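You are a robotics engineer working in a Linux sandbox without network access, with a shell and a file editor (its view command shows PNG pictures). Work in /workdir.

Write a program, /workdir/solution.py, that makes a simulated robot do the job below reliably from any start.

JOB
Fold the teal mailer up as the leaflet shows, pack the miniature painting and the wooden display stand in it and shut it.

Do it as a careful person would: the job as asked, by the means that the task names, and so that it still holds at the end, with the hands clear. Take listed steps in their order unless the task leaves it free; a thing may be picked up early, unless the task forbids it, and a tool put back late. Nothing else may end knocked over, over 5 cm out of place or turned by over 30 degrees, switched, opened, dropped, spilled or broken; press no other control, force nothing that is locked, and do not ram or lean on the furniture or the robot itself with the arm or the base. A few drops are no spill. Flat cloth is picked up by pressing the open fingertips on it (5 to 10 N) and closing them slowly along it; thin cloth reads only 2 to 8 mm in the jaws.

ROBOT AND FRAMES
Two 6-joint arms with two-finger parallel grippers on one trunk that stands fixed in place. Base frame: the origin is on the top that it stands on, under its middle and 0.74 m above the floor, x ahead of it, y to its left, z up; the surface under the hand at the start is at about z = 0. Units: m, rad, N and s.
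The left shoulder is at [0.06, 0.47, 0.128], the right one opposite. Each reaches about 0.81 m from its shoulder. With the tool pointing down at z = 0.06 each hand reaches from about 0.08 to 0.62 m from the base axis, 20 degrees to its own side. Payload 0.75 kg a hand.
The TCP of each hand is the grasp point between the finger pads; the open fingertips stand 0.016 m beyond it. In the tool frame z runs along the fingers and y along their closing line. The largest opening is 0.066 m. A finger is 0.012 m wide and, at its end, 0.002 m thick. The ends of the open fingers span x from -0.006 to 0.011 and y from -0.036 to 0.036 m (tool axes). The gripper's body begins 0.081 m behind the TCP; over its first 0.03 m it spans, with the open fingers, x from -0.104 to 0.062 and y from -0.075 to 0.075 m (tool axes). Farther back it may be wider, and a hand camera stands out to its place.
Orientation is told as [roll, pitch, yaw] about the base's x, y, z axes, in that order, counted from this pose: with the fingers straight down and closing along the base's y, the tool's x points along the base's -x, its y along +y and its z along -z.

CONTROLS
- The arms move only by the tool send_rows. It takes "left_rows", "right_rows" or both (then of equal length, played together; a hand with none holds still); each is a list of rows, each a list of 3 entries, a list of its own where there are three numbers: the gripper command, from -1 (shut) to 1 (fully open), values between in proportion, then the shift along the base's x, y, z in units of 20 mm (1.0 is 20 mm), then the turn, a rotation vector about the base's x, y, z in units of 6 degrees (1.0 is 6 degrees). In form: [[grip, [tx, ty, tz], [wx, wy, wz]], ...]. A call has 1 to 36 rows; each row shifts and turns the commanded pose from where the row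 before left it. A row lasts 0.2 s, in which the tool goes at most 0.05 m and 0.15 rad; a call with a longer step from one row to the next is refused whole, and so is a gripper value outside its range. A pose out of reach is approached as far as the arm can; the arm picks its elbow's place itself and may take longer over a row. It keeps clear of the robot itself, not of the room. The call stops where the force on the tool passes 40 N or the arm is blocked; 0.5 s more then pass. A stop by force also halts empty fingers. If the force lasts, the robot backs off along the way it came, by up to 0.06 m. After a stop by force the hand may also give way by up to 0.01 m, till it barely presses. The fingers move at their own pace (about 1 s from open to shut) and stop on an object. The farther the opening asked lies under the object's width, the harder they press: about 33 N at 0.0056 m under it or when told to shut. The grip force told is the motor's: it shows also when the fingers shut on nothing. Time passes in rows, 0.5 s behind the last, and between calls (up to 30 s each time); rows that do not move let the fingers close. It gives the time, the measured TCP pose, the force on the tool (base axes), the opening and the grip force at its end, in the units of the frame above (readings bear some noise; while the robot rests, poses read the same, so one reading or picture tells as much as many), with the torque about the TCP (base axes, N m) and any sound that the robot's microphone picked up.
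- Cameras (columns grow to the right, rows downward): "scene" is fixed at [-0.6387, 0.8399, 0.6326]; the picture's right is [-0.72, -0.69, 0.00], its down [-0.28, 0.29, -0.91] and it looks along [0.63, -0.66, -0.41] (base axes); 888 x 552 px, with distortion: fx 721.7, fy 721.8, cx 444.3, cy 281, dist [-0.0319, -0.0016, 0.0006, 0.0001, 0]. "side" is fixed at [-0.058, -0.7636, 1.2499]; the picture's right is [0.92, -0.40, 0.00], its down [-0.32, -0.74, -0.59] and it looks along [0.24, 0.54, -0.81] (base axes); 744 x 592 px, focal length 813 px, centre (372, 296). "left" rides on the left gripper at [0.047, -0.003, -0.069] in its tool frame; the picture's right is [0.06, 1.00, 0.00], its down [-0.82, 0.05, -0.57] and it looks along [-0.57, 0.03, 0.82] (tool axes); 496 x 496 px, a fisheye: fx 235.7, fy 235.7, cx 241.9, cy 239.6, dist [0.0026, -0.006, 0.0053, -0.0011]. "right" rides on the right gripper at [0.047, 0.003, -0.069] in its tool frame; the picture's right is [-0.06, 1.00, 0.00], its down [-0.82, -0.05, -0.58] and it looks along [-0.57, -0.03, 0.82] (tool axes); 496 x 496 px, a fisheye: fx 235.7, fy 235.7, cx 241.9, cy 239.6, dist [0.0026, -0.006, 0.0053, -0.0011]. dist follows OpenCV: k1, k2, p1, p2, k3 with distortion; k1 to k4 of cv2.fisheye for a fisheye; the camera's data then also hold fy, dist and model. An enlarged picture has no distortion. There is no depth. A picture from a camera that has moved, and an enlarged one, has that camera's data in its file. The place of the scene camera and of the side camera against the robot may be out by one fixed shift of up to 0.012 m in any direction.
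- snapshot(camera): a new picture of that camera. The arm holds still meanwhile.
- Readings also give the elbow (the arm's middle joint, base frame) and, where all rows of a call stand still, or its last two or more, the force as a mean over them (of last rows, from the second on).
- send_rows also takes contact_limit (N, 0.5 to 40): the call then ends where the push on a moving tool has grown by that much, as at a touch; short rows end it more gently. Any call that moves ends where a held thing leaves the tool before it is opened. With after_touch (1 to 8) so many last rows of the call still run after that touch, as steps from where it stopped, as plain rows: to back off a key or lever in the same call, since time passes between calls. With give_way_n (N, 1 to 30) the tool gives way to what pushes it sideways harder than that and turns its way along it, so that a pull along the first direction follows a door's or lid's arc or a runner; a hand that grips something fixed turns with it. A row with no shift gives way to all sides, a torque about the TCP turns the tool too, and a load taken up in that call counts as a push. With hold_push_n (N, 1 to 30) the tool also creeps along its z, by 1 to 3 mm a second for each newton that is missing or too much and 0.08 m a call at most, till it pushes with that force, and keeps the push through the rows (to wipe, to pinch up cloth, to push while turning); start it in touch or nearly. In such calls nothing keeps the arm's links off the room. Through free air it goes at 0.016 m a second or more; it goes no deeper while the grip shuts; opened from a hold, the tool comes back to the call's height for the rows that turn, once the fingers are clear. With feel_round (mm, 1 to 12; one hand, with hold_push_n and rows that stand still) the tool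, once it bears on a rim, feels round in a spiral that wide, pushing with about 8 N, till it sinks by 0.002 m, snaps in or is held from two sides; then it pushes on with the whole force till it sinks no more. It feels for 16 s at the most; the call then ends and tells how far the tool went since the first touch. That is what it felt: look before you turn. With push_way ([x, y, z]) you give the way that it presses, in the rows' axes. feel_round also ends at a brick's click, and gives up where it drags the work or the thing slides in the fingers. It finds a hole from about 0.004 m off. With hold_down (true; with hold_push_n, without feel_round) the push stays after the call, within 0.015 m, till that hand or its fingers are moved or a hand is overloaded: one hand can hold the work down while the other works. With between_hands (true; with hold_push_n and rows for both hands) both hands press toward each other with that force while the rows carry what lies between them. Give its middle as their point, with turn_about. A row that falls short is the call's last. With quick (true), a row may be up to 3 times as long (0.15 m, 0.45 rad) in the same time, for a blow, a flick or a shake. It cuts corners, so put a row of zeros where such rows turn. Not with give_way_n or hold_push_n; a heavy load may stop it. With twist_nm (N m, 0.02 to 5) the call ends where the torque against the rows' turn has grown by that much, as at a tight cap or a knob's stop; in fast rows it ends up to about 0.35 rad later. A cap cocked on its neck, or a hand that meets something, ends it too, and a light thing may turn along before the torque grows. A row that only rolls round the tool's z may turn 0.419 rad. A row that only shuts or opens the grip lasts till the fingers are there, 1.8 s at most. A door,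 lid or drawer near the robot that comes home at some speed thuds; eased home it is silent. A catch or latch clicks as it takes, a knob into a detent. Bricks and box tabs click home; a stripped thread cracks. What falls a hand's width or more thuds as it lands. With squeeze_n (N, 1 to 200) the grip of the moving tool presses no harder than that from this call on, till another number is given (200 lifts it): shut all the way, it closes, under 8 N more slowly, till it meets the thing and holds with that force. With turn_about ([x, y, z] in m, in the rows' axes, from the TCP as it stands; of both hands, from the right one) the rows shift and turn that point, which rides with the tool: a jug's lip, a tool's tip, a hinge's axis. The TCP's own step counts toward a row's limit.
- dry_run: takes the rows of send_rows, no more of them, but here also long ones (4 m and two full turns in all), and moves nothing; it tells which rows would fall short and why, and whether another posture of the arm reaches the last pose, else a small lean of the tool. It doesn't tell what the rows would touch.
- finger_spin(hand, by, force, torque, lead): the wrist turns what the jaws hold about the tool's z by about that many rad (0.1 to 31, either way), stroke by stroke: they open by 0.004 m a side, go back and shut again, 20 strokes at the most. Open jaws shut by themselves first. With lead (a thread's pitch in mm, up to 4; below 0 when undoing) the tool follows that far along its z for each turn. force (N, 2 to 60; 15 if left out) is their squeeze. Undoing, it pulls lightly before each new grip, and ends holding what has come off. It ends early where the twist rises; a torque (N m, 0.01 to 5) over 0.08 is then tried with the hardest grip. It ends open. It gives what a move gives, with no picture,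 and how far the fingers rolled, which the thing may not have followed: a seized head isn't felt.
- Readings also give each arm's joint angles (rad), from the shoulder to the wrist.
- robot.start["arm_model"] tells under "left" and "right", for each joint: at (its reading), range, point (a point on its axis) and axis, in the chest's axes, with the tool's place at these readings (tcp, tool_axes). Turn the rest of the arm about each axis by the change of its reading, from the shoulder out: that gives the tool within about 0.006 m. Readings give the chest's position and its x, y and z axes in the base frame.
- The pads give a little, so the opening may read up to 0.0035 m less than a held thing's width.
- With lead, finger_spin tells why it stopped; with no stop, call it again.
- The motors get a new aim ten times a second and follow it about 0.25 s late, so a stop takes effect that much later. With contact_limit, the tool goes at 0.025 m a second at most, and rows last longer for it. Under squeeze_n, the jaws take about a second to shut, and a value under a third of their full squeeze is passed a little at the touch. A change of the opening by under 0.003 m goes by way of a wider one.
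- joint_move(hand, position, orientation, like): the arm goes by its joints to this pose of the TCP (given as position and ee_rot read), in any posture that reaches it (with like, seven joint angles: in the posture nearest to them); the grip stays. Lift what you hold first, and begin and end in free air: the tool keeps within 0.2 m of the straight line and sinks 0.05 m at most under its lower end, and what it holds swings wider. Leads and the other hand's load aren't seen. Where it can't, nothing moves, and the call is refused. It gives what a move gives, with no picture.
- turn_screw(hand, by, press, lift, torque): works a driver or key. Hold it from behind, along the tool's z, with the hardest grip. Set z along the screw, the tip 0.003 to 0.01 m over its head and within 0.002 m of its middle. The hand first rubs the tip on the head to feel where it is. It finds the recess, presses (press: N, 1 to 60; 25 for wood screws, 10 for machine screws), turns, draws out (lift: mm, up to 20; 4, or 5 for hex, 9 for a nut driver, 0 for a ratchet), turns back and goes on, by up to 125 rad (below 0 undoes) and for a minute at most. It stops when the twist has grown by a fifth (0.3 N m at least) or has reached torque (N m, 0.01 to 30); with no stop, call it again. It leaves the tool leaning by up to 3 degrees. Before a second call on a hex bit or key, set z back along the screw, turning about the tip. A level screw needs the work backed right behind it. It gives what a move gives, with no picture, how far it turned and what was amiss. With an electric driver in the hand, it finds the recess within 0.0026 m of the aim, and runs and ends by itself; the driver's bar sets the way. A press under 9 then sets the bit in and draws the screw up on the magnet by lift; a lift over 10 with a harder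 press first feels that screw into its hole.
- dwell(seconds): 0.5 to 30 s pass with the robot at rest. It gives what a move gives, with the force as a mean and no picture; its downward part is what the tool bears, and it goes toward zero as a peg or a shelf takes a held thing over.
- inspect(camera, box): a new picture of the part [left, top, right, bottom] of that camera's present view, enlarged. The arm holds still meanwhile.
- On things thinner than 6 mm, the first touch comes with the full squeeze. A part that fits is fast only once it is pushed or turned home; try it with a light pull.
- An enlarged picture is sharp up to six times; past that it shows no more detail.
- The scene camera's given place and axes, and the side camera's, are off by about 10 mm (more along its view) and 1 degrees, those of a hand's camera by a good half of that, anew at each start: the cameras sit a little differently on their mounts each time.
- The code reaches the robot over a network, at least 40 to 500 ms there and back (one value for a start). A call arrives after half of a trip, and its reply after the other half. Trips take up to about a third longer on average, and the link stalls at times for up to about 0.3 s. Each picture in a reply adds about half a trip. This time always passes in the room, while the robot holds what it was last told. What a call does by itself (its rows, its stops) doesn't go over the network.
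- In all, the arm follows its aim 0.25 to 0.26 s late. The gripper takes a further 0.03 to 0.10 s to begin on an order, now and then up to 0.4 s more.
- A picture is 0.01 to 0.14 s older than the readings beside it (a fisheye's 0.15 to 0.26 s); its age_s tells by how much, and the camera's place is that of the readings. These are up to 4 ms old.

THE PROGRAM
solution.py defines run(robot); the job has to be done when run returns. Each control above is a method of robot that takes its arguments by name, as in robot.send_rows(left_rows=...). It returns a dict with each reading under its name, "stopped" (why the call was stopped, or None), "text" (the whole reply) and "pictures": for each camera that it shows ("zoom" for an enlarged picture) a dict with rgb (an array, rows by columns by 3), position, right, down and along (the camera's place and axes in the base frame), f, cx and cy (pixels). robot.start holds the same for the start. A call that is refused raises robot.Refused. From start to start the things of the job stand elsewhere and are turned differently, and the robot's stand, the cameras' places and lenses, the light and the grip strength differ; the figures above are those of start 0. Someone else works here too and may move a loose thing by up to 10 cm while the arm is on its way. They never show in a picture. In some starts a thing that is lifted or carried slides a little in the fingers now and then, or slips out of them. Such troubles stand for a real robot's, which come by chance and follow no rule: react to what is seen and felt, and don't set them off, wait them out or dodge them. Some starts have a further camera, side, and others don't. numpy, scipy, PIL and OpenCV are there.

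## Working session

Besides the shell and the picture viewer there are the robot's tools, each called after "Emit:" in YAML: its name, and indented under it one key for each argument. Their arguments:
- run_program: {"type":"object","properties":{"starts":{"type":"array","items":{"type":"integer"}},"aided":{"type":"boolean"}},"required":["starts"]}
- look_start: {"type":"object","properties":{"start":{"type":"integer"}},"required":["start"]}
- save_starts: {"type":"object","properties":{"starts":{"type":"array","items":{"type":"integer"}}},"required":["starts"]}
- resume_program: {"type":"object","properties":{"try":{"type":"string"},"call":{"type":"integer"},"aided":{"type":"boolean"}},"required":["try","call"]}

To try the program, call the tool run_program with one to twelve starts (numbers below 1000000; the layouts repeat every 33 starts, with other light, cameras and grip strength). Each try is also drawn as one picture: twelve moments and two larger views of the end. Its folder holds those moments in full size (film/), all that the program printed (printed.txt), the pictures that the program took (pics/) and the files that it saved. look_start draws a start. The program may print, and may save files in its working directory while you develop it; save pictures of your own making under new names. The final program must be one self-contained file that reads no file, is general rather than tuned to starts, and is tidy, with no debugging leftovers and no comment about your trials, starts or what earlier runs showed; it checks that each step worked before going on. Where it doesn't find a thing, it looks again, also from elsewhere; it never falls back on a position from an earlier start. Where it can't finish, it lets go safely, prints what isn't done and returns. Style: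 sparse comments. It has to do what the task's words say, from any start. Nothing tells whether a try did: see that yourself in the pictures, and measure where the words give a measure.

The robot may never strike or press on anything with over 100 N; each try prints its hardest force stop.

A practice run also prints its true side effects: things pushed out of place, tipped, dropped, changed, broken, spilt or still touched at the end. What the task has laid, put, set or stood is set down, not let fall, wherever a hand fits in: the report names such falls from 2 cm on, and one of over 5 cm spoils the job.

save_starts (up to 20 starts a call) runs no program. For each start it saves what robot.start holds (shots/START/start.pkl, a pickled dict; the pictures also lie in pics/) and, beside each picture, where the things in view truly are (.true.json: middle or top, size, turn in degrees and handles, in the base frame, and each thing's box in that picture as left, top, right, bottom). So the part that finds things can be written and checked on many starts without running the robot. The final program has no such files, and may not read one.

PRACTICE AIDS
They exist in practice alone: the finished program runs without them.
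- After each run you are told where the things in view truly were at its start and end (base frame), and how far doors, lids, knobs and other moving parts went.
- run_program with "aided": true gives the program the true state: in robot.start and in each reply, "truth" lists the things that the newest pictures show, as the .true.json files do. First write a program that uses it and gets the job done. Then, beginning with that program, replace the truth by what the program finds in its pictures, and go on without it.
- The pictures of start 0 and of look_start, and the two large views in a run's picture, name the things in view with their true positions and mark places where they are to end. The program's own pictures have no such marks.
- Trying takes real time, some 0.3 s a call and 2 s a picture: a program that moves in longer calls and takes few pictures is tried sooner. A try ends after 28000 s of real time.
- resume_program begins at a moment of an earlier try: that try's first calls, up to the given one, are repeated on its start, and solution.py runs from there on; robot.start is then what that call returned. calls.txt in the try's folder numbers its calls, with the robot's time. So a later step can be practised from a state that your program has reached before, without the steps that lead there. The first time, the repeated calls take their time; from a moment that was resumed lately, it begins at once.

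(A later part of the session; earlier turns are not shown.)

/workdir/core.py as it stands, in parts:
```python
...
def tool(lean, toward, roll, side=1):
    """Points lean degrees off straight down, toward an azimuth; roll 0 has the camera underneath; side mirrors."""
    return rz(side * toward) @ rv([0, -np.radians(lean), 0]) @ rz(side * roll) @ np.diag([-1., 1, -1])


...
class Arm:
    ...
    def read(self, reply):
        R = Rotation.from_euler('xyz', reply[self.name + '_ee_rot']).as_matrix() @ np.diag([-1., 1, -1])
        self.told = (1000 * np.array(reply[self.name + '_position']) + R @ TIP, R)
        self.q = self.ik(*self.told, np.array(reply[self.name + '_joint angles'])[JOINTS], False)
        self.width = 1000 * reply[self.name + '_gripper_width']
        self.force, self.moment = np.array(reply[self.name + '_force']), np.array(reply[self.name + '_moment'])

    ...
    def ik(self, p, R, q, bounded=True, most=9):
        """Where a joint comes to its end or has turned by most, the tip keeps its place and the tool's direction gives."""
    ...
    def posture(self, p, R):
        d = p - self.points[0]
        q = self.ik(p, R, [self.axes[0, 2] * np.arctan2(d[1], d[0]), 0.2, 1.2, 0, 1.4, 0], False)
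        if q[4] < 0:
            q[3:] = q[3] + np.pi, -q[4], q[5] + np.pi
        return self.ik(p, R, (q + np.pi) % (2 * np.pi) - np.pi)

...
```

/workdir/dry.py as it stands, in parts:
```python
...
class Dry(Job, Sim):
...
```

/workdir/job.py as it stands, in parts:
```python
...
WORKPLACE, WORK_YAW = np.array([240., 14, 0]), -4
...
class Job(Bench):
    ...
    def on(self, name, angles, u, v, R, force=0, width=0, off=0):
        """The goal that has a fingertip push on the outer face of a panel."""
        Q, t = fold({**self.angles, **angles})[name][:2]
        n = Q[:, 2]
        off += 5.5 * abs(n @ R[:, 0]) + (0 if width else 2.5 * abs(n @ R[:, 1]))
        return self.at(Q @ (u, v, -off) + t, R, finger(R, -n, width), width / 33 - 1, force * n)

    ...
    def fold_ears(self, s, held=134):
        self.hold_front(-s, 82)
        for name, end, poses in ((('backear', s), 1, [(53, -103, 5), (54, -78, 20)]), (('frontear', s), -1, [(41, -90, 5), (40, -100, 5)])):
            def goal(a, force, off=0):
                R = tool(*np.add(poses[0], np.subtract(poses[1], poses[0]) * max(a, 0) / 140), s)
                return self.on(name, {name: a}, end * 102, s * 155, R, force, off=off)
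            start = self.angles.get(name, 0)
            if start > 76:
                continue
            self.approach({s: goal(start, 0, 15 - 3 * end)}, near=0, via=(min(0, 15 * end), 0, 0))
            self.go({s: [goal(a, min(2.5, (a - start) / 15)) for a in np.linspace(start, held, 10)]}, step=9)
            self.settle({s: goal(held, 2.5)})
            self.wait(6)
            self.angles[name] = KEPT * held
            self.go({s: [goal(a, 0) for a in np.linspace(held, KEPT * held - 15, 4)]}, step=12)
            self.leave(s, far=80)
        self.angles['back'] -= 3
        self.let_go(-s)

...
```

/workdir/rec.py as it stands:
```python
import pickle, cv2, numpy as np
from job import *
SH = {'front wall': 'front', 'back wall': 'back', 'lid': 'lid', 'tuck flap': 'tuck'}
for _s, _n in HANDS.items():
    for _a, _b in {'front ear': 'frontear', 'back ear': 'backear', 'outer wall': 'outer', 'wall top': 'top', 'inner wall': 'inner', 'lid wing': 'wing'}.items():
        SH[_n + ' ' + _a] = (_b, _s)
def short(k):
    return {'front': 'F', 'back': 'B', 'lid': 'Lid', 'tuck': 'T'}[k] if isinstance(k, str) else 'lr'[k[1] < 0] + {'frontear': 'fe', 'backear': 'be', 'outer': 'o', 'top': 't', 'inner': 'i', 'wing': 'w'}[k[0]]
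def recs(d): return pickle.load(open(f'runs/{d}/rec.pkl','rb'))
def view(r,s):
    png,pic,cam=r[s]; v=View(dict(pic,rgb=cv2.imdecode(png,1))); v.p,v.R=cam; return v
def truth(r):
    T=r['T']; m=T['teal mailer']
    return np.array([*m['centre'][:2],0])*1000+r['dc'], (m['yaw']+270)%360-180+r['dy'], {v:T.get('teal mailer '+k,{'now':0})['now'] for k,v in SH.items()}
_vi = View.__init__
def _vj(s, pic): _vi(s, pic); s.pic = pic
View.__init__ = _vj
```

```bash
cd /workdir && sed -n 286,452p job.py
```

```text
        def push(a):
            R = TILT @ tool(21, -90, -90, s)
            return self.at((0, s * (111 + 63 * cs(a)), 63 * sn(a) - 4 - (a - outer) / 6), R, finger(R, s * V, 52), 52 / 33 - 1)
        outer, top, inner = (self.angles.get((name, s), 0) for name in ('outer', 'top', 'inner'))
        upright = self.hold_front(-s) if self.angles.get(('outer', -s), 0) > 80 else self.hold_lid(-s)
        if top + inner < 60:
            self.approach({s: self.straddle(s, outer - 4, top, inner, 58, 16, 0, 60, 22)}, 10, 0, (0, 20 * s, 0))
            roll((outer, top, inner, 56, 16, 1, 60, 4), (60, top + 3, inner + 3, 52, 16, 2, 60, 2), (78, top + 5, inner + 5, 46, 16, 2, 60),
                 (89, top + 10, 9, 40, 16, 3, 60))
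        else:
            self.approach({s: push(outer - 6)}, 50, 0)
            self.go({s: [push(a) for a in np.linspace(outer, 90, 5)]}, step=6)
        if upright:
            self.go({-s: upright}, step=5)
        if top + inner < 60:
            roll((90, max(36, top + 15), 13, 37, 20, 4, 20))
            roll((90, max(52, top + 20), 12, 31, 26, 3, 20), (90, max(68, top + 25), 12, 35, 22, 3, 3))
        roll((90, 85, 12, 35, 13, 3))
        roll((90, 104, 12, 34, 8, 3))
        self.wait(4)
        roll((90, 102, 30, 38, 3, 3), (90, 100, 45, 46, 0, 2))
        roll((90, 99, 58, 54, 0, 2))
        self.lock_side(s)
        self.angles.update({'back': 88, ('outer', s): 90, ('top', s): 81, ('inner', s): 98, ('frontear', s): 90, ('backear', s): 90})
        self.let_go(-s, far=120 if upright else 85)

    def pinch(self, s, width, z=14, down=0):
        return self.at((0, s * (110 - max(width, 10) / 2), z), TILT @ tool(0, -90, -90, s), grip=width / 33 - 1, push=-down * UP)

    def lock_side(self, s):
        """Pinches the inner wall's foot over the slots and eases off, so that its tabs drop in."""
        self.go({s: [self.pinch(s, w) for w in (26, 22, 18, 14, 10, 5, 0, 0, 0)]})
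        self.go({s: [self.pinch(s, 6.5)] * 3 + [self.pinch(s, 6.5, 13, 20)] * 3})
        self.go({s: [self.pinch(s, *w) for w in ((7.5, 13, 10), (9.6, 13), (9.6, 13), (13,), (13,))]})
        self.let_go(s, -0.1, 80)

    def press_ridge(self, s, v, R, force):
        """Presses shut fingers on the top of a side wall."""
        goal = self.at((0, s * v, 66 + 2.5 * abs(R[2, 1])), R, grip=-1)
        self.approach({s: above(goal, 8)}, 50, 0)
        self.press({s: goal}, force)
        if self.arms[s].pose[0][2] < 60:
            raise Stuck('the fingers missed the side wall')

    def seat_tabs(self, s, clicks):
        """Presses the side wall down, and pinches it again where fewer clicks than these have been heard."""
        self.press_ridge(s, 102.5, TILT @ tool(0, -90, -90, s), 14)
        self.wait(1)
        self.leave(s, far=25)
        if self.clicks < clicks:
            self.go({s: [self.pinch(s, 26, 85)._replace(grip=0.4), self.pinch(s, 46, 60), self.pinch(s, 40)]}, step=12)
            self.lock_side(s)

    def along(self, name, angles, u, v, way, camera, grip):
        """The goal that takes a panel with the tool in its plane; way and camera are given on the flat blank."""
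        Q, t = fold({**self.angles, **angles})[name][:2]
        return self.at(Q @ (u, v, HALF) + t, Q @ axes(way, camera), grip=grip)

    def bend_wings(self, held=94, lean=50):
        """Both hands turn a wing each, so that their twists on the lid cancel."""
        def goals(share, grip, end=held):
            return {s: self.along(('wing', s), {('wing', s): start[s] + (end - start[s]) * share}, 208, s * 120,
                                  (-cs(lean), -s * sn(lean), 0), -U, grip) for s in HANDS}

        def turn(shares):
            self.go({s: [goals(k, -1)[s] for k in shares] for s in HANDS}, step=8)
        start = {s: self.angles.get(('wing', s), 0) for s in HANDS}
        self.approach(goals(0, 0.3), 75, 0)
        self.go(goals(0, -1))
        turn(np.linspace(0, 1, 9))
        self.wait(3)
        turn(np.linspace(1, 0.55, 4))
        self.go({s: [Goal(*self.arms[s].goal, 0.3)] * 3 for s in HANDS})
        self.leave(1, -1)
        self.angles.update({('wing', s): KEPT * held for s in HANDS})

    def pinch_wing(self, s, lean=68):
        """One finger sweeps the wing round while the other passes behind the lid; then the jaws crease it."""
        Q, t = fold(self.angles)['lid'][:2]

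        def goals(*way):
            return [self.at(Q @ (208, s * v, width / 2 - 3) + t, Q @ axes((-cs(lean), -s * sn(lean), 0), -U), grip=width / 33 - 1)
                    for v, width in way]
        self.hold_front(-s)
        self.approach({s: goals((140, 37))[0]}, 40, 0)
        self.go({s: goals((120, 37), (98, 43), (78, 37), (68, 28), (66, 18))}, step=7)
        self.go({s: goals(*[(66, 9)] * 6, *[(66, w) for w in (20, 32, 44, 56, 66, 66, 66)])})
        self.go({s: goals((165, 66))}, step=15)
        self.angles['wing', s] = 89
        self.let_go(-s)

    def bend_tuck(self, held=105, lean=32):
        def goal(a, grip=-1):
            return self.along('tuck', {'tuck': a}, 281, -66, (-cs(lean), sn(lean), 0), -U, grip)
        start = self.angles.get('tuck', 0)
        self.hold_front(1)
        self.approach({-1: goal(start, 0.3)}, 65, 0)
        self.go({-1: goal(start)})
        self.go({-1: [goal(a) for a in np.linspace(start, held, 9)]}, step=8)
        self.wait(2)
        self.go({-1: [goal(a) for a in np.linspace(held, 0.54 * held, 4)]}, step=8)
        self.angles['tuck'] = 0.54 * held
        self.let_go(-1, 0.3)
        self.let_go(1)

    def corner(self, lid, tuck, r, pitch, gap=0, off=0, force=0):
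        """One fingertip on the tuck, r from its crease, and the other over the lid."""
        placed = fold({**self.angles, 'lid': lid, 'tuck': tuck})
        (Q, t), (L, l) = placed['tuck'][:2], placed['lid'][:2]
        p, R = Q @ (259.1 + r, 10, -off - 1) + t, rv([0, -np.radians(pitch), 0]) @ tool(25, -90, 0, -1)
        across = R[:, 1] * np.sign(R[0, 1])
        width = np.clip(((p - l) @ L[:, 2] + 1 + gap) / max(0.05, -across @ L[:, 2]), 0, 66)
        return self.at(p, R, finger(R, -U, width), width / 33 - 1, force * Q[:, 2])

    def shut_lid(self):
        """The right hand steers the corner of lid and tuck in while the left one holds the box down by its side wall."""
        def steer(*way):
            self.go({-1: [corner(*w) for w in way]}, step=6)

        def corner(lid, tuck, r, *more):
            lid = max(lid, start)
            return self.corner(lid, tuck, r, np.interp(lid, (6, 25, 40, 55, 66), (-20, -10, 3, 17, 26)), *more)

        def home(u, z, pitch, width=66, push=0):
            R = rv([0, -np.radians(pitch), 0]) @ tool(25, -90, 0, -1)
            return self.at((u, 10, z), R, finger(R, U, width), width / 33 - 1, -push * UP)
        start, tuck = self.angles.get('lid', 0), self.angles['tuck']
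        self.press_ridge(1, 104, tool(45, -90, 90), 18)
        self.approach({-1: corner(0, tuck, 42, 12, 8)}, 50, 0)
        steer((0, tuck, 42, 10), (6, 80, 42, 6, 0, 2))
        self.angles['back'] = 89
        steer((12, 98, 42, 3, 0, 3), (25, 106, 42, 1, 0, 3), (40, 106, 42, 0, 0, 3))
        steer((55, 110, 41, 0, 0, 4), (66, 110, 40, 0, 0, 4))
        steer((73, 110, 37, 0, 0, 3), (79, 110, 33, 0, 0, 3))
        self.go({-1: [home(-11, 82, 15, 59), home(-14, 80, 3), home(-19, 76, -10)]}, step=4)
        self.go({-1: [home(-24, 72, -10, push=4), home(-24, 68, -10, push=10)]}, step=4)
        self.wait(5)
        self.angles.update(back=91, lid=90, tuck=90)
        self.go({-1: home(-24, 80, -10)}, step=4)
        self.leave(1, -1)

    def press_lid(self):
        def goal(z, push=0):
            return self.at((-44, 0, z), tool(20, -90, 0), grip=-1, push=-push * UP)
        self.approach({1: goal(66 + 115 * cs(self.angles['lid']))}, 50, 12)
        self.go({1: [goal(72, 3), goal(68, 6)]}, step=4)
        self.go({1: goal(67, 10)})
        self.wait(5)
        self.angles.update(lid=90, tuck=90)
        self.go({1: goal(80)}, step=4)
        self.leave(1)

    def reachable(self, s, grasp):
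        arm = copy.deepcopy(self.arms[s])
        grasp = grasp._replace(p=grasp.p + 5 * unit((arm.points[0] - grasp.p) * [1, 1, 0]))
        try:
            rows = [arm.row(*r) for r in arm.plan([above(grasp, 70)], 50, True)]
            rows += [arm.row(*r) for r in arm.plan([grasp], 35, False)]
            return 'fall short' not in self.robot.dry_run(**{arm.name + '_rows': rows})['text']
        except (Stuck, self.robot.Refused):
            return False

    def choose_grasp(self, s, place):
        """A grasp that the arm can take there, if it can with the long side of the hand away from the mailer and the wall."""
        def cost(g):
            tail = g.p + g.R @ (-120, 0, -150)
            barred = any(np.linalg.norm(g.p - other.p) < 20 and g.R[:, 0] @ other.R[:, 0] > 0 for other in self.barred)
```

```bash
cd /workdir && cat vis.py; cat d27.py; cat d26.py
```

```text
import copy
from collections import namedtuple
from contextlib import suppress
from functools import cached_property
import cv2
import numpy as np
from scipy.ndimage import map_coordinates
from scipy.spatial.transform import Rotation

UP = np.array([0., 0, 1])


def rv(v):
    return Rotation.from_rotvec(v).as_matrix()


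def lg(R):
    return Rotation.from_matrix(R).as_rotvec()


def unit(v):
    v = np.asarray(v, float)
    return v / np.linalg.norm(v)


def sn(d):
    return np.sin(np.radians(d))


def cs(d):
    return np.cos(np.radians(d))


def rz(d):
    return rv(UP * np.radians(d))


def die_line():
    """name: (parent, hinge point, way away from the hinge, outline) in mm; u runs to the lid, v to the left."""
    def both(half):
        return half + [(u, -v) for u, v in half[::-1]]

    def ends(half):
        return half + [(-u, v) for u, v in half[::-1]]
    notch = [(-130 + 10 * sn(a), 10 * cs(a)) for a in (0, 25, 50, 75)]
    corner = [(293.5 + 22 * sn(a), 70.5 + 22 * cs(a)) for a in (0, 22.5, 45, 67.5, 90)]
    P = {'base': (None, (0, 0), (1, 0), both([(66.5, 108.3), (-66.5, 108.3)])),
         'front': ('base', (-66.5, 0), (-1, 0), both([(-66.5, 105), (-130, 105)] + notch)),
         'back': ('base', (66.5, 0), (1, 0), both([(66.5, 105), (129.5, 105)])),
         'lid': ('back', (129.5, 0), (1, 0), both([(129.5, 97), (259.1, 97)])),
         'tuck': ('lid', (259.1, 0), (1, 0), both([(259.1, 92.5)] + corner))}
    ear = [(69, 105), (69, 163), (72.6, 168), (111, 168), (124.2, 143.5), (126.5, 105)]
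    wing = [(131.7, 97), (133, 105), (137, 114), (145.2, 124), (158, 133.9), (171, 141.8), (187, 151),
            (233.3, 151), (252, 97)]
    for s in (1, -1):
        side = {'frontear': ('front', 105, [(-u, v) for u, v in ear]), 'backear': ('back', 105, ear),
                'wing': ('lid', 97, wing), 'outer': ('base', 108.3, ends([(67.5, 108.3), (67.5, 171.3)])),
                'top': (('outer', s), 171.3, ends([(63.5, 171.3), (63.5, 178)])),
                'inner': (('top', s), 178, ends([(63.5, 178), (60.5, 240)]))}
        for name, (parent, v0, outline) in side.items():
            P[name, s] = (parent, (0, s * v0), (0, s), [(u, s * v) for u, v in outline])
    return P


PANELS = die_line()
NAMES = list(PANELS)
SLOTS = [[(a * 21, b * 100), (a * 48.5, b * 100), (a * 48.5, b * 104.5), (a * 21, b * 104.5)]
         for a in (1, -1) for b in (1, -1)]
HALF = 1.5


def panel_map():
    labels = np.full((1400, 1400), -1, np.int8)
    for i, (*_, outline) in enumerate(PANELS.values()):
        cv2.fillPoly(labels, [np.round(2 * np.array(outline) + 700).astype(np.int32)], i)
    return labels


LABELS = panel_map()


def panel_at(X):
    """The number of the panel at these points of the flat blank, or -1."""
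    i = np.clip(2 * X[..., :2] + 700.5, 0, 1399).astype(int)
    return LABELS[i[..., 1], i[..., 0]]


def edge_samples():
    """Points along each panel's rim: place, direction off the panel, the panel's number, and whether it is a cut."""
    out = []
    for i, (*_, outline) in enumerate(PANELS.values()):
        for loop in [outline] + (SLOTS if i == 0 else []):
            for a, b in zip(np.array(loop, float), np.roll(loop, -1, 0)):
                n = int(np.linalg.norm(b - a) / 3.9)
                for p in (a + (b - a) * (k + 0.5) / n for k in range(n)):
                    d = unit([b[1] - a[1], a[0] - b[0]])
                    slot = loop is not outline
                    d *= np.sign(d @ (np.mean(loop, 0) - p)) if slot else 1 - 2 * (panel_at(p + 1.2 * d) == i)
                    cut = slot or panel_at(p + 0.8 * d) < 0
                    out.append(([*p + d * (cut - 0.5), HALF], [*d, 0], i, cut))
    return map(np.array, zip(*out))


RIM, OFF, OWNER, CUT = edge_samples()


def fold(angles):
    """Each panel's placement (R, t) and its hinge (point, axis) in the mailer's frame."""
    out = {}
    for name, (parent, at, way, _) in PANELS.items():
        R, t = out[parent][:2] if parent else (np.eye(3), np.zeros(3))
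        at, axis = np.array([*at, HALF]), np.array([way[1], -way[0], 0])
        Q = R @ rv(axis * np.radians(angles.get(name, 0)))
        out[name] = (Q, R @ at + t - Q @ at, R @ at + t, R @ axis)
    return out


def chain(name):
    return [name] + chain(PANELS[name][0]) if name else []


CARRIES = np.array([[hinge in chain(name) for hinge in NAMES] for name in NAMES])
RIGID = np.zeros(3 + len(NAMES))


class View:
    """A hand camera's fisheye picture."""

    def __init__(self, pic):
        self.R = Rotation.from_matrix(np.array([pic['right'], pic['down'], pic['along']]).T).as_matrix()
        self.p = 1000 * np.array(pic['position'], float)
        self.f = np.array([pic['f'], pic.get('fy', pic['f'])])
        self.c = np.array([pic['cx'], pic['cy']])
        self.lens = [*np.array(pic['dist'], float)[3::-1], 1]
        self.rgb = cv2.GaussianBlur(pic['rgb'].astype(np.float32), (0, 0), 0.6)
        r, g, b = np.moveaxis(self.rgb, 2, 0)
        self.light = self.rgb.max(2)
        pale = (self.rgb.min(2) > 0.62 * self.light) & (self.light > 90) & (g < 1.25 * r)
        self.white = np.median(self.rgb[pale] / g[pale, None], 0) if pale.sum() > 500 else np.ones(3)
        self.teal = g - r / self.white[0]
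        self.card = (self.teal > 0.25 * self.light + 3) & (b < 1.7 * g * self.white[2])
        dark = ((self.light < 75) & ~self.card).astype(np.uint8)
        self.robot = cv2.dilate(cv2.morphologyEx(dark, cv2.MORPH_OPEN, np.ones((9, 9))), np.ones((7, 7))) > 0

    def project(self, X):
        r = np.hypot(X[:, 0], X[:, 1]) + 1e-9
        th = np.arctan2(r, X[:, 2])
        return X[:, :2] * (th * np.polyval(self.lens, th ** 2) / r)[:, None] * self.f + self.c

    def pixels(self, X):
        return self.project((X - self.p) @ self.R)

    def rays(self, px):
        xy = (np.asarray(px, float) - self.c) / self.f
        th = d = np.linalg.norm(xy, axis=1) + 1e-9
        for _ in range(6):
            th = d / np.polyval(self.lens, th ** 2)
        return np.c_[xy * (np.sin(th) / d)[:, None], np.cos(th)]

    @cached_property
    def probes(self):
        """Sight lines through a grid of pixels that the robot does not fill, and whether each shows teal."""
        rows, cols = np.nonzero(~self.robot[::6, ::6])
        rays = self.rays(6 * np.c_[cols, rows]) @ self.R.T
        return rays[rays[:, 2] < 0], self.card[6 * rows, 6 * cols][rays[:, 2] < 0]

    def sample(self, image, px, order=1):
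        return map_coordinates(image, [px[..., 1], px[..., 0]], order=order, mode='constant', output=np.float32)


class Mailer:
    def __init__(self, centre, yaw, angles):
        self.centre, self.yaw, self.angles = np.array(centre, float), yaw, dict(angles)
        M = rz(yaw)
        Q, t, hinges, axes = map(np.array, zip(*fold(angles).values()))
        self.Q, self.t, self.hinges, self.axes = M @ Q, t @ M.T + centre, hinges @ M.T + centre, axes @ M.T

    def bent(self, angles):
        return Mailer(self.centre, self.yaw, {**self.angles, **angles})

    def place(self, X, owner):
        return np.einsum('nij,nj->ni', self.Q[owner], X) + self.t[owner]

    def hits(self, eye, X):
        """For the sight lines from the eye through X: where (as a share of the way) each meets each panel."""
        e, d = (eye - self.t)[:, None] @ self.Q, (X - eye) @ self.Q
        s = (HALF + HALF * np.sign(e[..., 2] - HALF) - e[..., 2]) / (d[..., 2] + 1e-9)
        return np.where((s > 0) & (panel_at(e + d * s[..., None]) == np.arange(len(s))[:, None]), s, np.inf)


class Edges:
    """The rims that a view should show; where ends is set the teal ends there, elsewhere only its shade changes."""

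    def __init__(self, view, mailer):
        eye = ((view.p - mailer.t)[:, None] @ mailer.Q)[OWNER, 0]
        flat = RIM + UP * HALF * np.sign(eye[:, 2:] - HALF)
        dist = np.linalg.norm(eye - flat, axis=1)
        sight, X, off = (eye - flat) / dist[:, None], mailer.place(flat, OWNER), mailer.place(OFF, OWNER) - mailer.t[OWNER]
        inner, outer = mailer.hits(view.p, X - 2.5 * off), mailer.hits(view.p, X + np.where(CUT, 4, 2)[:, None] * off)
        inner[OWNER, np.arange(len(X))] = outer[OWNER, np.arange(len(X))] = np.inf
        behind = (outer.min(0) - 1) * dist
        ends = np.isinf(behind) | CUT & ((sight * OFF).sum(1) * 3 * view.f[0] / dist > 0.8)
        normals = mailer.Q[:, :, 2]
        shaded = CUT & (behind > 6) & (np.abs((normals[OWNER] * normals[outer.argmin(0)]).sum(1)) < 0.8)
        keep = (np.abs(sight[:, 2]) > 0.1) & ((inner.min(0) - 1) * dist > -1) & (behind > -1) & (ends | shaded)
        px = view.pixels(X)
        keep &= (view.sample(view.robot, px) == 0) & (view.sample(view.light, px) > 0) & ((X - view.p) @ view.R[:, 2] > 0.2 * dist)
        self.view, self.flat, self.owner, self.ends = view, flat[keep], OWNER[keep], ends[keep]
        self.X, self.off, self.px, self.outline = X[keep], off[keep], px[keep], np.isinf(behind[keep])
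        normal = (view.pixels(self.X + np.cross(normals[self.owner], self.off)) - self.px)[:, ::-1] * [1, -1]
        normal *= np.sign(((view.pixels(self.X + self.off) - self.px) * normal).sum(1))[:, None]
        self.normal = normal / (np.linalg.norm(normal, axis=1)[:, None] + 1e-9)

    def find(self, reach):
        """Along each normal: how far off the edge lies in the picture, and whether one was found."""
        view, s = self.view, np.arange(-reach - 3, reach + 3.1, 0.5)
        blur = np.where(self.ends & ~self.outline, 1.1, 0.5)[:, None]
        at = self.px[:, None] + self.normal[:, None] * (s - blur)[..., None]
        teal = view.sample(view.teal, at)
        drop = teal[:, :-4] - teal[:, 4:]
        drop[~self.ends] = np.abs(drop[~self.ends])
        good = np.roll(view.sample(view.card, at) > 0.5, 1, 1)[:, :-4] & (drop > 0.14 * teal[:, :-4] + 2)
        good &= view.sample(view.robot, at)[:, 2:-2] == 0
        good[:, 1:-1] &= (drop[:, 1:-1] >= drop[:, :-2]) & (drop[:, 1:-1] >= drop[:, 2:])
        good[:, [0, -1]] = False
        s = s[2:-2]
        j = np.clip(np.where(good, np.minimum(drop, 25) / (1 + (2 * s / reach) ** 2), 0).argmax(1), 1, len(s) - 2)
        i = np.arange(len(at))
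        a, b, c = drop[i, j - 1], drop[i, j], drop[i, j + 1]
        return s[j] + 0.25 * np.clip((a - c) / np.minimum(a - 2 * b + c, -1e-6), -1, 1), good[i, j]

    def misses(self, mailer, target):
        """How far the edges lie from their targets, their places, and how they move in the picture with these."""
        X = mailer.place(self.flat, self.owner)
        now, *moved = ((self.view.pixels(X + d) * self.normal).sum(1) for d in np.r_[[0 * UP], 0.1 * np.eye(3)])
        return target - now, X, (np.array(moved) - now).T / 0.1


def fit(views, mailer, spread, slack, reaches):
    """Moves the mailer (x, y, yaw, hinges: by spread) and the cameras (by slack: mm, degrees) till the edges match."""
    n = 3 + len(NAMES)
    sigma = np.r_[spread, np.tile(np.repeat(slack, 3), len(views))] + 1e-4
    x, first, cameras = np.zeros(len(sigma)), mailer, [(view.p, view.R) for view in views]
    for reach in reaches:
        edges, scale = [Edges(view, mailer) for view in views], max(0.6, reach / 5)
        seen = [(d + (e.px * e.normal).sum(1), found) for e in edges for d, found in [e.find(reach)]]
        for _ in range(4):
            H, g = np.diag(sigma ** -2), -x / sigma ** 2
            for k, (e, (target, found)) in enumerate(zip(edges, seen)):
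                miss, X, G = e.misses(mailer, target)
                J = np.zeros((len(X), len(x)))
                J[:, :2], J[:, 2] = G[:, :2], np.radians(np.cross(X - mailer.centre, G)[:, 2])
                J[:, 3:n] = np.radians((np.cross(X[:, None] - mailer.hinges, G[:, None]) * mailer.axes).sum(2)) * CARRIES[e.owner]
                J[:, n + 6 * k:n + 6 * k + 6] = np.c_[-G, np.radians(np.cross(G, X - e.view.p))]
                w = found / (1 + (miss / scale) ** 2) / (2.5 * scale) ** 2
                H, g = H + J.T @ (J * w[:, None]), g + J.T @ (w * miss)
            x += np.linalg.solve(H, g)
            mailer = Mailer(first.centre + [*x[:2], 0], first.yaw + x[2], {h: first.angles.get(h, 0) + a for h, a in zip(NAMES, x[3:])})
            for view, (p, R), d in zip(views, cameras, x[n:].reshape(-1, 6)):
                view.p, view.R = p + d[:3], rv(np.radians(d[3:])) @ R
    return mailer, np.linalg.inv(H)


def agreement(views, mailer, within=1.5):
    """For each panel: how many of its rim's points match the pictures, and how many should be seen."""
    out = np.zeros((2, len(NAMES)))
    for view in views:
        edges = Edges(view, mailer)
        d, found = edges.find(within + 1)
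        out += [np.bincount(edges.owner, w, len(NAMES)) for w in (found & (np.abs(d) < within), None)]
    return out


def match(views, mailer):
    matched, shown = agreement(views, mailer).sum(1)
    return matched / max(shown, 100)


def search(views, mailer, far, turn, step):
    """Shifts and turns the mailer to where its outline best parts teal from the rest; gives that share too."""
    reach = np.arange(-far, far + 1, step)
    shifts, turns = np.array([(x, y, 0) for x in reach for y in reach]), np.arange(-turn, turn + 1, 0.4 * step)
    score, count = np.zeros((len(turns), len(shifts))), 1
    for view in views:
        edges = Edges(view, mailer)
        X, off = edges.X[edges.outline][::4], edges.off[edges.outline][::4]
        sight = (X - view.p) / np.linalg.norm(X - view.p, axis=1)[:, None]
        off = np.cross(sight, np.cross(off, sight))
        off *= 0.8 * step / np.linalg.norm(off, axis=1)[:, None]
        count += len(X)
        for k, a in enumerate(turns):
            for sign in (1, -1):
                Y = (X - sign * off - mailer.centre) @ rz(a).T + mailer.centre + shifts[:, None]
                score[k] += sign * view.sample(view.card, view.pixels(Y.reshape(-1, 3)), 0).reshape(len(shifts), -1).sum(1)
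    score = score / count - 0.001 * (np.abs(turns)[:, None] + 0.4 * np.linalg.norm(shifts, axis=1))
    k, i = np.unravel_index(score.argmax(), score.shape)
    return Mailer(mailer.centre + shifts[i], mailer.yaw + turns[k], mailer.angles), score.max()


def likeness(views, mailer, within=1.5):
    matched, shown = agreement(views, mailer, within).sum(1)
    wrong = sum((np.isfinite(mailer.hits(view.p, view.p + rays)).any(0) != card).sum() for view in views for rays, card in [view.probes])
    return matched - 0.4 * shown - 0.5 * wrong


def track(views, guesses, loose):
    """The mailer as the views show it, from guesses at it; loose names the hinges that may stand at any angle."""
    def refine(mailer, reaches):
        spread = [20, 20, 10] + [8 if h in loose else 2.5 for h in NAMES]
        return fit([copy.copy(view) for view in views], mailer, spread, (0.3, 0.1), reaches)[0]
    mailer = max((refine(search(views, guess, 120, 40, 10)[0], (10, 6, 4, 3)) for guess in guesses), key=lambda m: likeness(views, m))
    for _ in range(3):
        before = mailer
        for hinge in loose:
            other = max((mailer.bent({hinge: a}) for a in range(-5, 125, 5)), key=lambda m: likeness(views, m, 3))
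            if abs(other.angles[hinge] - mailer.angles[hinge]) > 4:
                other = refine(other, (8, 5, 3))
                mailer = other if likeness(views, other) > likeness(views, mailer) + 8 else mailer
        if mailer is before:
            break
    return mailer


class Plan:
    """The table from above: each point's colour against the table's own, from the view that looks down on it best."""

    def __init__(self, views, middle, half, step, z):
        self.step = step
        x, y = (middle[k] + np.arange(-half[k], half[k] + step, step) for k in (0, 1))
        self.X = np.stack(np.broadcast_arrays(x, y[:, None], z), -1)
        steepest, colour = np.full(self.X.shape[:2], 0.5), np.zeros((2, *self.X.shape[:2]))
        for view in views:
            px = view.pixels(self.X.reshape(-1, 3)).reshape(*steepest.shape, 2)
            r, g, b = (view.sample(view.rgb[..., k], px) + 10 for k in range(3))
            steep = (view.p[2] - z) / np.linalg.norm(self.X - view.p, axis=2) * (view.sample(view.robot, px) == 0) * (g > 12)
            colour = np.where(steep > steepest, np.log([r / g / view.white[0], b / g / view.white[2]]), colour)
            steepest = np.maximum(steep, steepest)
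        self.unseen, (self.red, self.blue) = steepest == 0.5, colour

    def share(self, mask, size):
        return cv2.blur(mask.astype(np.float32), (int(size / self.step),) * 2)

    def wood(self):
        return (abs(self.red - 0.19) < 0.14) & (abs(self.blue + 0.24) < 0.17)

    def paint(self):
        red, blue = self.red, self.blue
        teal, grey = (red < -0.3) & (abs(blue - 0.08) < 0.17), (abs(red) < 0.15) & (abs(blue - 0.07) < 0.2)
        sea, field = (red < -0.15) & (abs(blue - 0.47) < 0.2), (abs(red - 0.1) < 0.2) & (blue < -0.35)
        return ~teal & ~grey & (self.share(sea, 130) > 0.015) & (self.share(field, 130) > 0.015)

    def blocks(self):
        return self.X[self.share((self.red > 0.38) | (self.blue > 0.7), 12) > 0.6][:, :2]

    def find(self, item):
        """The item's place (x, y, turn), and the share of it that shows there."""
        mask = np.where(self.unseen, 0.25, item.colour(self)).astype(np.float32)
        reach = np.arange(-60, 60 + self.step, self.step)
        best, place = 0, None
        for a in np.arange(0, 180, 2 * self.step):
            u, v = reach * cs(a) + reach[:, None] * sn(a), reach[:, None] * cs(a) - reach * sn(a)
            out = np.maximum(abs(u) - item.length / 2, abs(v) - item.width / 2)
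            score = cv2.filter2D(mask, -1, np.clip(-out / 3, -1, 1) * (out < 9), borderType=cv2.BORDER_CONSTANT)
            if score.max() > best:
                best, place = score.max(), np.array([*self.X.reshape(-1, 3)[score.argmax(), :2], a])
        return place, best * self.step ** 2 / item.length / item.width


Item = namedtuple('Item', 'name length width colour z')
ITEMS = Item('painting', 80, 55, Plan.paint, 16), Item('display stand', 70, 40, Plan.wood, 9)
from dry import *
np.set_printoptions(precision=2)
for pose in [(247,3,-8),(240,30,-12),(240,14,-4),(240,40,4)]:
  for s in (-1,1):
    b=Dry(*pose); b.angles={'front':82,'back':63}; a=b.arms[s]
    for name,end,poses in ((('backear', s), 1, [(53, -103, 5), (54, -78, 20)]), (('frontear', s), -1, [(41, -90, 5), (40, -100, 5)])):
        out=[]
        for an in (-20,60,134):
            R = tool(*np.add(poses[0], np.subtract(poses[1], poses[0]) * max(an, 0) / 140), s)
            g=b.on(name,{name:an},end*102,s*155,R)
            q=a.ik(g.p,g.R,a.posture(g.p,g.R),False); out.append(q[2:])
        print(pose,name,*out)
print(a.limits)
# Monte Carlo of reach troubles over box poses and joint offsets
from dry import *
import traceback, collections
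from multiprocessing import Pool
class D(Dry):
    checking = False
    def move(s, ways, **k):
        r = Dry.move(s, ways, **k)
        for h, w in ways.items():
            g = Goal(*(w[-1] if isinstance(w, list) else w)); p, R = s.arms[h].goal
            f = sys._getframe(1)
            while f.f_code.co_name in ('go', 'park', 'approach', 'leave', 'hold', 'let_go', 'press', 'steer', 'roll', 'turn'): f = f.f_back
            e = np.degrees(np.linalg.norm(lg(R @ g.R.T)))
            if e > 9: s.out.append((f'{f.f_code.co_name}:{f.f_lineno}:{h} gives', e))
        return r
def one(seed):
    rg = np.random.default_rng(seed)
    pose = (rg.uniform(222, 262), rg.uniform(-4, 60), rg.uniform(-13, 7))
    b = D(*pose); b.robot = RB(); b.out = []
    for a in b.arms.values(): a.offset = np.radians(rg.normal(size=6) * [.9, .4, .4, 2.3, 1.7, 1.8])
    b.park(1, -1); A = b.angles = {'back': 32, ('wing', 1): 25}
    steps = [(b.raise_front_wall, {'front': 22, 'back': 30}), (b.fold_back_wall, {'back': 70}), (b.fold_front_wall, {'front': 88, ('frontear', 1): -21, ('frontear', -1): -21}),
        (lambda: b.fold_ears(1), {'front': 79, 'back': 63, ('frontear', 1): 78, ('backear', 1): 78}), (lambda: b.fold_ears(-1), {'back': 63, ('frontear', -1): 78, ('backear', -1): 78}),
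        (lambda: b.raise_side(1), {('outer', 1): 45}), (lambda: b.roll_side(1), {('outer', 1): 90}), (lambda: b.seat_tabs(1, 9), {}), (lambda: b.raise_side(-1), {('outer', -1): 45}), (lambda: b.roll_side(-1), {'back': 89}), (lambda: b.seat_tabs(-1, 9), {}),
        (b.bend_wings, {}), (b.bend_tuck, {'tuck': 55}), (lambda: b.pinch_wing(-1), {}), (lambda: b.pinch_wing(1), {}), (b.shut_lid, {'lid': 80}), (b.press_lid, {})]
    for f, a in steps:
        try: f()
        except Stuck as e:
            fr = [x for x in traceback.extract_tb(e.__traceback__) if 'job.py' in x.filename and x.name not in ('go', 'approach', 'leave', 'let_go', 'press')]
            b.out.append((f'{fr[0].name}:{fr[0].lineno} STUCK {str(e)[4:9]}', 0))
        A.update(a); b.park(1, -1)
    return pose, b.out
if __name__ == '__main__':
    R = collections.defaultdict(list); N = int(sys.argv[1])
    with Pool(4) as P:
        for pose, out in P.map(one, range(N)):
            for k in {k for k, _ in out}: R[k].append((*pose, max(e for kk, e in out if kk == k)))
    for k, v in sorted(R.items()):
        v = np.array(v); print(k, len(v), v.mean(0).round(), v.min(0).round(), v.max(0).round())
```

```bash
cd /workdir && cat > d28.py <<'E'
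from dry import *
np.set_printoptions(precision=2, suppress=True)
def rep(fe, be, k):
  worst={}
  for x in (222,262):
   for y in (-4,25,60):
    for yaw in (-13,-4,7):
     for s in (-1,1):
      b=Dry(x,y,yaw); b.angles={'front':82,'back':63}; a=b.arms[s]
      for name,end,poses in ((('backear', s), 1, be), (('frontear', s), -1, fe)):
        for an in (-20,60,134):
            P=np.add(poses[0], np.subtract(poses[1], poses[0]) * max(an, 0) / 140); P[1]-=k*s*(yaw+4)
            R = tool(*P, s)
            g=b.on(name,{name:an},end*102,s*155,R)
            q=a.ik(g.p,g.R,a.posture(g.p,g.R),False)
            w=worst.setdefault((name,an),[])
            w.append((q[4],abs(q[3]),q[2],x,y,yaw))
  for kk,v in worst.items():
    v=np.array(v); print(kk, 'q4min',v[v[:,0].argmin()][[0,3,4,5]],'q3max',v[:,1].max().round(2),'q2',v[:,2].min().round(2))
print('now'); rep([(41,-90,5),(40,-100,5)],[(53,-103,5),(54,-78,20)],0)
print('k1'); rep([(41,-90,5),(40,-100,5)],[(53,-103,5),(54,-78,20)],1)
print('k1 lean35'); rep([(35,-90,5),(36,-100,5)],[(53,-103,5),(54,-78,20)],1)
print('k1 lean38, -97'); rep([(38,-97,5),(38,-100,5)],[(53,-103,5),(54,-78,20)],1)
E
python3 d28.py; cat d12.py
```

```text
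now
(('backear', -1), -20) q4min [  0.67 222.    60.   -13.  ] q3max 1.72 q2 1.68
(('backear', -1), 60) q4min [  0.4 222.   60.  -13. ] q3max 2.21 q2 1.99
(('backear', -1), 134) q4min [  0.22 262.    60.   -13.  ] q3max 3.09 q2 1.96
(('frontear', -1), -20) q4min [  0.03 262.    25.   -13.  ] q3max 3.14 q2 2.37
(('frontear', -1), 60) q4min [  0.11 222.    60.   -13.  ] q3max 1.38 q2 2.13
(('frontear', -1), 134) q4min [  0.22 222.    25.   -13.  ] q3max 1.15 q2 1.9
(('backear', 1), -20) q4min [  0.83 222.    -4.     7.  ] q3max 1.46 q2 1.63
(('backear', 1), 60) q4min [  0.59 222.    -4.     7.  ] q3max 1.81 q2 1.99
(('backear', 1), 134) q4min [  0.34 222.    -4.     7.  ] q3max 2.48 q2 2.03
(('frontear', 1), -20) q4min [  0.06 222.    -4.     7.  ] q3max 2.45 q2 2.46
(('frontear', 1), 60) q4min [  0.28 222.    -4.     7.  ] q3max 1.34 q2 2.2
(('frontear', 1), 134) q4min [  0.34 222.    -4.     7.  ] q3max 1.24 q2 2.02
k1
(('backear', -1), -20) q4min [  0.78 222.    60.   -13.  ] q3max 1.5 q2 1.83
(('backear', -1), 60) q4min [  0.53 222.    60.   -13.  ] q3max 1.85 q2 2.1
(('backear', -1), 134) q4min [  0.28 222.    60.     7.  ] q3max 2.44 q2 2.02
(('frontear', -1), -20) q4min [  0.02 222.    60.   -13.  ] q3max 2.3 q2 2.36
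(('frontear', -1), 60) q4min [  0.25 222.    60.   -13.  ] q3max 1.33 q2 2.2
(('frontear', -1), 134) q4min [  0.36 222.    60.   -13.  ] q3max 1.15 q2 1.98
(('backear', 1), -20) q4min [  0.97 222.    -4.     7.  ] q3max 1.26 q2 1.76
(('backear', 1), 60) q4min [  0.75 222.    -4.     7.  ] q3max 1.53 q2 2.09
(('backear', 1), 134) q4min [  0.48 222.    -4.     7.  ] q3max 1.96 q2 2.11
(('frontear', 1), -20) q4min [  0.24 222.    -4.     7.  ] q3max 1.6 q2 2.52
(('frontear', 1), 60) q4min [  0.47 222.    -4.     7.  ] q3max 1.24 q2 2.27
(('frontear', 1), 134) q4min [  0.51 222.    -4.     7.  ] q3max 1.15 q2 2.1
k1 lean35
(('backear', -1), -20) q4min [  0.78 222.    60.   -13.  ] q3max 1.5 q2 1.83
(('backear', -1), 60) q4min [  0.53 222.    60.   -13.  ] q3max 1.85 q2 2.1
(('backear', -1), 134) q4min [  0.28 222.    60.     7.  ] q3max 2.44 q2 2.02
(('frontear', -1), -20) q4min [  0.14 222.    -4.   -13.  ] q3max 0.98 q2 2.28
(('frontear', -1), 60) q4min [  0.31 222.    60.   -13.  ] q3max 0.94 q2 2.14
(('frontear', -1), 134) q4min [  0.4 222.   -4.  -13. ] q3max 0.89 q2 1.93
(('backear', 1), -20) q4min [  0.97 222.    -4.     7.  ] q3max 1.26 q2 1.76
(('backear', 1), 60) q4min [  0.75 222.    -4.     7.  ] q3max 1.53 q2 2.09
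(('backear', 1), 134) q4min [  0.48 222.    -4.     7.  ] q3max 1.96 q2 2.11
(('frontear', 1), -20) q4min [  0.25 222.    -4.     7.  ] q3max 1.02 q2 2.46
(('frontear', 1), 60) q4min [  0.47 222.    -4.     7.  ] q3max 0.97 q2 2.23
(('frontear', 1), 134) q4min [  0.52 222.    -4.     7.  ] q3max 0.97 q2 2.06
k1 lean38, -97
(('backear', -1), -20) q4min [  0.78 222.    60.   -13.  ] q3max 1.5 q2 1.83
(('backear', -1), 60) q4min [  0.53 222.    60.   -13.  ] q3max 1.85 q2 2.1
(('backear', -1), 134) q4min [  0.28 222.    60.     7.  ] q3max 2.44 q2 2.02
(('frontear', -1), -20) q4min [  0.16 222.    25.   -13.  ] q3max 1.24 q2 2.31
(('frontear', -1), 60) q4min [  0.33 222.    60.   -13.  ] q3max 1.11 q2 2.15
(('frontear', -1), 134) q4min [  0.38 222.    25.   -13.  ] q3max 1.02 q2 1.95
(('backear', 1), -20) q4min [  0.97 222.    -4.     7.  ] q3max 1.26 q2 1.76
(('backear', 1), 60) q4min [  0.75 222.    -4.     7.  ] q3max 1.53 q2 2.09
(('backear', 1), 134) q4min [  0.48 222.    -4.     7.  ] q3max 1.96 q2 2.11
(('frontear', 1), -20) q4min [  0.34 222.    -4.     7.  ] q3max 1.23 q2 2.45
(('frontear', 1), 60) q4min [  0.52 222.    -4.     7.  ] q3max 1.08 q2 2.22
(('frontear', 1), 134) q4min [  0.52 222.    -4.     7.  ] q3max 1.06 q2 2.08
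from dry import *
pose = tuple(map(float, sys.argv[1:4]))
b = Dry(*pose); b.robot = RB(); b.every = 3; b.checking = False; b.park(1, -1); b.checking = True; b.angles = {'back': 27, ('wing', 1): 25}
for st in chain_(b): pass
for w, d in b.log.items():
    if w.split(':')[0] in sys.argv[4:] or len(sys.argv) == 4:
        x = sorted((round(v), k) for k, v in d.items() if v < 5)
        if x: print(w, ' | '.join(f'{v} {k}' for v, k in x[:3]).replace("'", ''))
```

```bash
cd /workdir && cp job.py job_old7.py && cp vis.py vis_old3.py && for p in "240 14 -4" "235 30 -12" "245 30 5"; do echo "== $p"; python3 d12.py $p fold_ears roll_side; done > /tmp/before.txt; python3 - <<'E'
s=open('job.py').read()
old=s[s.index("        for name, end, poses in ((('backear', s), 1"):s.index("                return self.on(name, {name: a}, end * 102")]
new='''        skew = np.array([0, max(0, s * (self.yaw - WORK_YAW)), 0])  # keeps the wrist bent
        for name, end, poses in ((('backear', s), 1, [(53, -103, 5), (54, -78, 20)]), (('frontear', s), -1, [(36, -95, 5), (40, -100, 5)])):
            def goal(a, force, off=0):
                R = tool(*poses[0] - skew + np.subtract(poses[1], poses[0]) * max(a, 0) / 140, s)
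'''
s=s.replace(old,new)
open('job.py','w').write(s)
E
for p in "240 14 -4" "235 30 -12" "245 30 5"; do echo "== $p"; python3 d12.py $p fold_ears roll_side; done > /tmp/after.txt; cat /tmp/before.txt; echo; echo AFTER; cat /tmp/after.txt
```

```text
== 240 14 -4
fold_ears:208 -1 L tip-1 front | -1 R tip+1 front | 3 R joint
fold_ears:209 -1 L rail (wing, 1) | 3 R joint | 3 R rail (wing, -1)
fold_ears:213 -1 L rail (wing, 1) | 3 R rail (wing, -1)
roll_side:292 -7 R fin-1 (wing, -1) | -1 L tip-1 front | 5 L fin+1 (inner, 1)
== 235 30 -12
fold_ears:208 -1 L tip-1 front | -1 R tip+1 front | 3 R joint
fold_ears:209 -1 L rail (wing, 1) | 1 R joint | 3 R rail (wing, -1)
fold_ears:213 -1 L rail (wing, 1) | 1 R joint | 3 R rail (wing, -1)
fold_ears:214 3 R joint
fold_ears:216 3 R joint
roll_side:292 -7 R fin-1 (wing, -1) | -1 L tip+1 front | 4 L joint
== 245 30 5
fold_ears:200 4 L joint
fold_ears:208 -8 R rail leaf | -1 L tip-1 front | -1 R tip-1 front
fold_ears:209 -1 L rail (wing, 1) | 1 R rail leaf | 3 R rail (wing, -1)
fold_ears:213 -1 L rail (wing, 1) | 3 R rail (wing, -1) | 4 L joint
fold_ears:214 4 L joint
fold_ears:216 4 L joint
roll_side:292 -7 R fin-1 (wing, -1) | -1 L tip+1 front | 5 L fin+1 (inner, 1)

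AFTER
== 240 14 -4
fold_ears:209 -1 L tip-1 front | -1 R tip+1 front
fold_ears:210 -1 L rail (wing, 1) | 3 R rail (wing, -1)
fold_ears:214 -1 L rail (wing, 1) | 3 R rail (wing, -1)
roll_side:293 -7 R fin-1 (wing, -1) | -1 L tip-1 front | 5 L fin+1 (inner, 1)
== 235 30 -12
fold_ears:209 -1 L tip-1 front | -1 R tip+1 front | 4 R joint
fold_ears:210 -5 R rail (wing, -1) | -1 L rail (wing, 1)
fold_ears:214 -5 R rail (wing, -1) | -1 L rail (wing, 1)
roll_side:293 -7 R fin-1 (wing, -1) | -1 L tip+1 front | 4 L joint
== 245 30 5
fold_ears:200 4 L joint
fold_ears:209 -8 R rail leaf | -1 L tip-1 front | -1 R tip-1 front
fold_ears:210 -7 L rail (wing, 1) | 1 R rail leaf | 3 R rail (wing, -1)
fold_ears:214 -7 L rail (wing, 1) | 3 R rail (wing, -1) | 4 L joint
fold_ears:215 4 L joint
fold_ears:217 4 L joint
roll_side:293 -7 R fin-1 (wing, -1) | -1 L tip+1 front | 5 L fin+1 (inner, 1)
```

```bash
cd /workdir && ls -d */ | tail -30 | tr '\n' ' '; ls tries 2>/dev/null | tail -14; cat lg.sh; cat mk.py | head -80
```

```text
pics/ runs/ shots/ start0/ # lg.sh run : the lines that tell of trouble
for d in runs/$1_*; do echo "== $d"; python3 - $d <<'P'
import sys,re
last=None; L=open(sys.argv[1]+'/log.txt').read().split('\n'); prev=''; n=0
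steps=[l.split('@')[0] for l in L if l.startswith('>')]
for l in L:
    l=l.rstrip()
    if l.startswith('>'):
        k=l.split('@')[0]; rep=steps.count(k)>1 and k not in('> drag ','> clear the workplace ') and (k!='> seat ' or steps.count(k)>2)
        if rep or 'ERR' in l or 'press' in k or 'slide' in k or re.search(r' m0\.[0-6]',l): print(l[:170])
    elif re.match(r'\d+ ',l):
        if 'stopped' in l and 'held thing' not in l or 'reach' in l: print(l[:200])
    elif l.startswith('  survey') or l.startswith('  spot') or l.startswith('  packed') or not l: pass
    else: print(l[:170] if not l.startswith('DONE') else re.sub(r' (l|r)(fe|be|o)=90','',l))
P
done
import sys,re,base64,os
# mk.py [blob.pkl] [from=step] [until=step] [loud=a,b] [extra=file]
opt=dict(a.split('=') for a in sys.argv if '=' in a); args=[a for a in sys.argv if '=' not in a]
src=''.join(re.sub(r'(?m)^from (vis|tips|core|job) import \*\n','',open(f).read())+'\n' for f in ['vis.py','tips.py','core.py','job.py','dev.py']+opt.get('extra','').split())
blob=base64.b64encode(open(args[1],'rb').read()).decode() if len(args)>1 else ''
open('solution.py','w').write(src+f'BLOB={blob!r}\nFROM={[opt["from"]] if "from" in opt else []}\nLOUD={opt.get("loud","").split(",")}\nUNTIL={opt.get("until","")!r}\n')
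compile(src,'s','exec')
```

```bash
cd /workdir && cat r2.py; cat dry.py
```

```text
from rec import *
import sys
np.set_printoptions(precision=1, suppress=True, linewidth=200)
def views(r):
    V = []
    for png, pic, p, R in r['views']:
        v = View(dict(pic, rgb=cv2.imdecode(png, 1))); v.p, v.R = p, R; V.append(v)
    return V
def truth(r):
    T = r['T']; m = T['teal mailer']; d = r['d']
    return Mailer(np.array([*m['centre'][:2], 0]) * 1000 + [*d[:2], 0], (m['yaw'] + 270) % 360 - 180 + d[2], {v: T.get('teal mailer ' + k, {'now': 0})['now'] for k, v in SH.items()})
def looks(d): return [r for r in recs(d) if r['kind'] == 'look']
def at(d, call): return min(looks(d), key=lambda r: abs(r['call'] - call))
def crop(v, m, k=3, half=100, marks=True):
    c = v.pixels(m.centre + np.array([[20, 0, 60.]]))[0].round().astype(int)
    im = cv2.copyMakeBorder(v.pic['rgb'], half, half, half, half, 0)[c[1]:c[1] + 2 * half, c[0]:c[0] + 2 * half]
    im = cv2.resize(im, None, fx=k, fy=k, interpolation=cv2.INTER_CUBIC)
    e = Edges(v, m); d, f = e.find(2.5); ok = f & (abs(d) < 1.5)
    for q, o, en in zip((e.px - c + half + .5) * k - .5, ok, e.ends) if marks else (): cv2.circle(im, tuple(q.round().astype(int)), 1, ((255, 255, 0) if en else (0, 255, 255)) if o else (255, 0, 0) if en else (255, 0, 255), -1)
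    return im[::-1, ::-1]
if __name__ == '__main__':
    r = at(sys.argv[1], int(sys.argv[2])); V = views(r); ms = [Mailer(*r['found']), fit(views(r), truth(r), [5, 5, 2] + [0] * len(NAMES), (.01, .01), (6, 4, 3))[0]]
    print(r['name'], r['call'], [round(likeness(V, m)) for m in ms], [round(match(V, m), 2) for m in ms])
    cv2.imwrite('/tmp/a.png', np.vstack([np.hstack([crop(v, m, 3, 80) for m in ms] + [crop(v, ms[0], 3, 80, False)]) for v in V])[..., ::-1])
from sim import *
from job import *
import sys
class Dry(Job, Sim):
    log = {}; stage = ''; every = 2; retries = 0
    def look(s, *a, **k): pass
    def __init__(s, *a): Sim.__init__(s, *a); s.workplace = WORKPLACE
    def settle(s, *a, **k): return True
    def move(s, ways, step=35, swing=False, **k):
        plans = {h: s.arms[h].plan(w if isinstance(w, list) else [w], step, swing) for h, w in ways.items()}
        n = max(map(len, plans.values())); s.rows = getattr(s, 'rows', 0) + n + 3
        f = sys._getframe(1)
        while f.f_code.co_name in ('go', 'park', 'approach', 'leave', 'hold', 'let_go', 'hold_front', 'press', 'steer'): f = f.f_back
        where = f'{f.f_code.co_name}:{f.f_lineno}'
        for i in range(n):
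            for h, p in plans.items():
                a = s.arms[h]; a.aim, a.grip, a.push = p[min(i, len(p) - 1)]; a.q = a.aim; a.width = max(0, 33 * (a.grip + 1))
            if (n - 1 - i) % s.every == 0 and s.checking:
                for key, v in s.check({h: (a.goal, a.width) for h, a in s.arms.items()}, s.angles).items():
                    if not swing and key[2:5] in ('tip', 'fin') and 'table' not in key and 'other' not in key and 'THING' not in key and 'pole' not in key and 'leaf' not in key: continue
                    if v < s.log.get(where, {}).get(key, 12): s.log.setdefault(where, {})[key] = v
        return True
    def report(s):
        for w, d in s.log.items(): print(w, ' | '.join(f'{v:.0f} {k}' for k, v in sorted(d.items(), key=lambda x: x[1])[:4]).replace("'", ''))
        s.log.clear()

class RB:
    def dwell(s, **k): return {'text': ''}
def boxes(T):
    out = {}
    for n, t in T.items():
        if n.startswith('teal') or n.startswith('goal') or 'size' not in t: continue
        a, b = np.array(t['size'][:2]) * 500
        out[n.split()[0]] = np.array([(x, y, z) for x in np.linspace(-a, a, 9) for y in np.linspace(-b, b, 7) for z in (2, 16)]) @ rz(t['yaw']).T + [*np.array(t['centre'][:2]) * 1000, 0]
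    return out
def chain_(b):
    A = b.angles
    def steps():
        yield 'pry'; b.raise_front_wall()
        yield 'back'; b.fold_back_wall(); A['back'] = 70
        yield 'front'; b.fold_front_wall()
        for s in (1, -1): yield 'ears'; b.fold_ears(s)
        for s in (1, -1):
            yield 'raise'; b.raise_side(s)
            yield 'roll'; b.roll_side(s)
        yield 'wings'; b.bend_wings()
        yield 'tuck'; b.bend_tuck()
        yield 'pinch'; b.pinch_wing(-1); b.park(1, -1); b.pinch_wing(1)
        yield 'shut'; b.shut_lid(); b.park(1, -1); A.update(lid=45, tuck=70); b.shut_lid()
        yield 'press'; b.press_lid(); yield 'end'
    for st in steps(): b.park(1, -1); yield st
```

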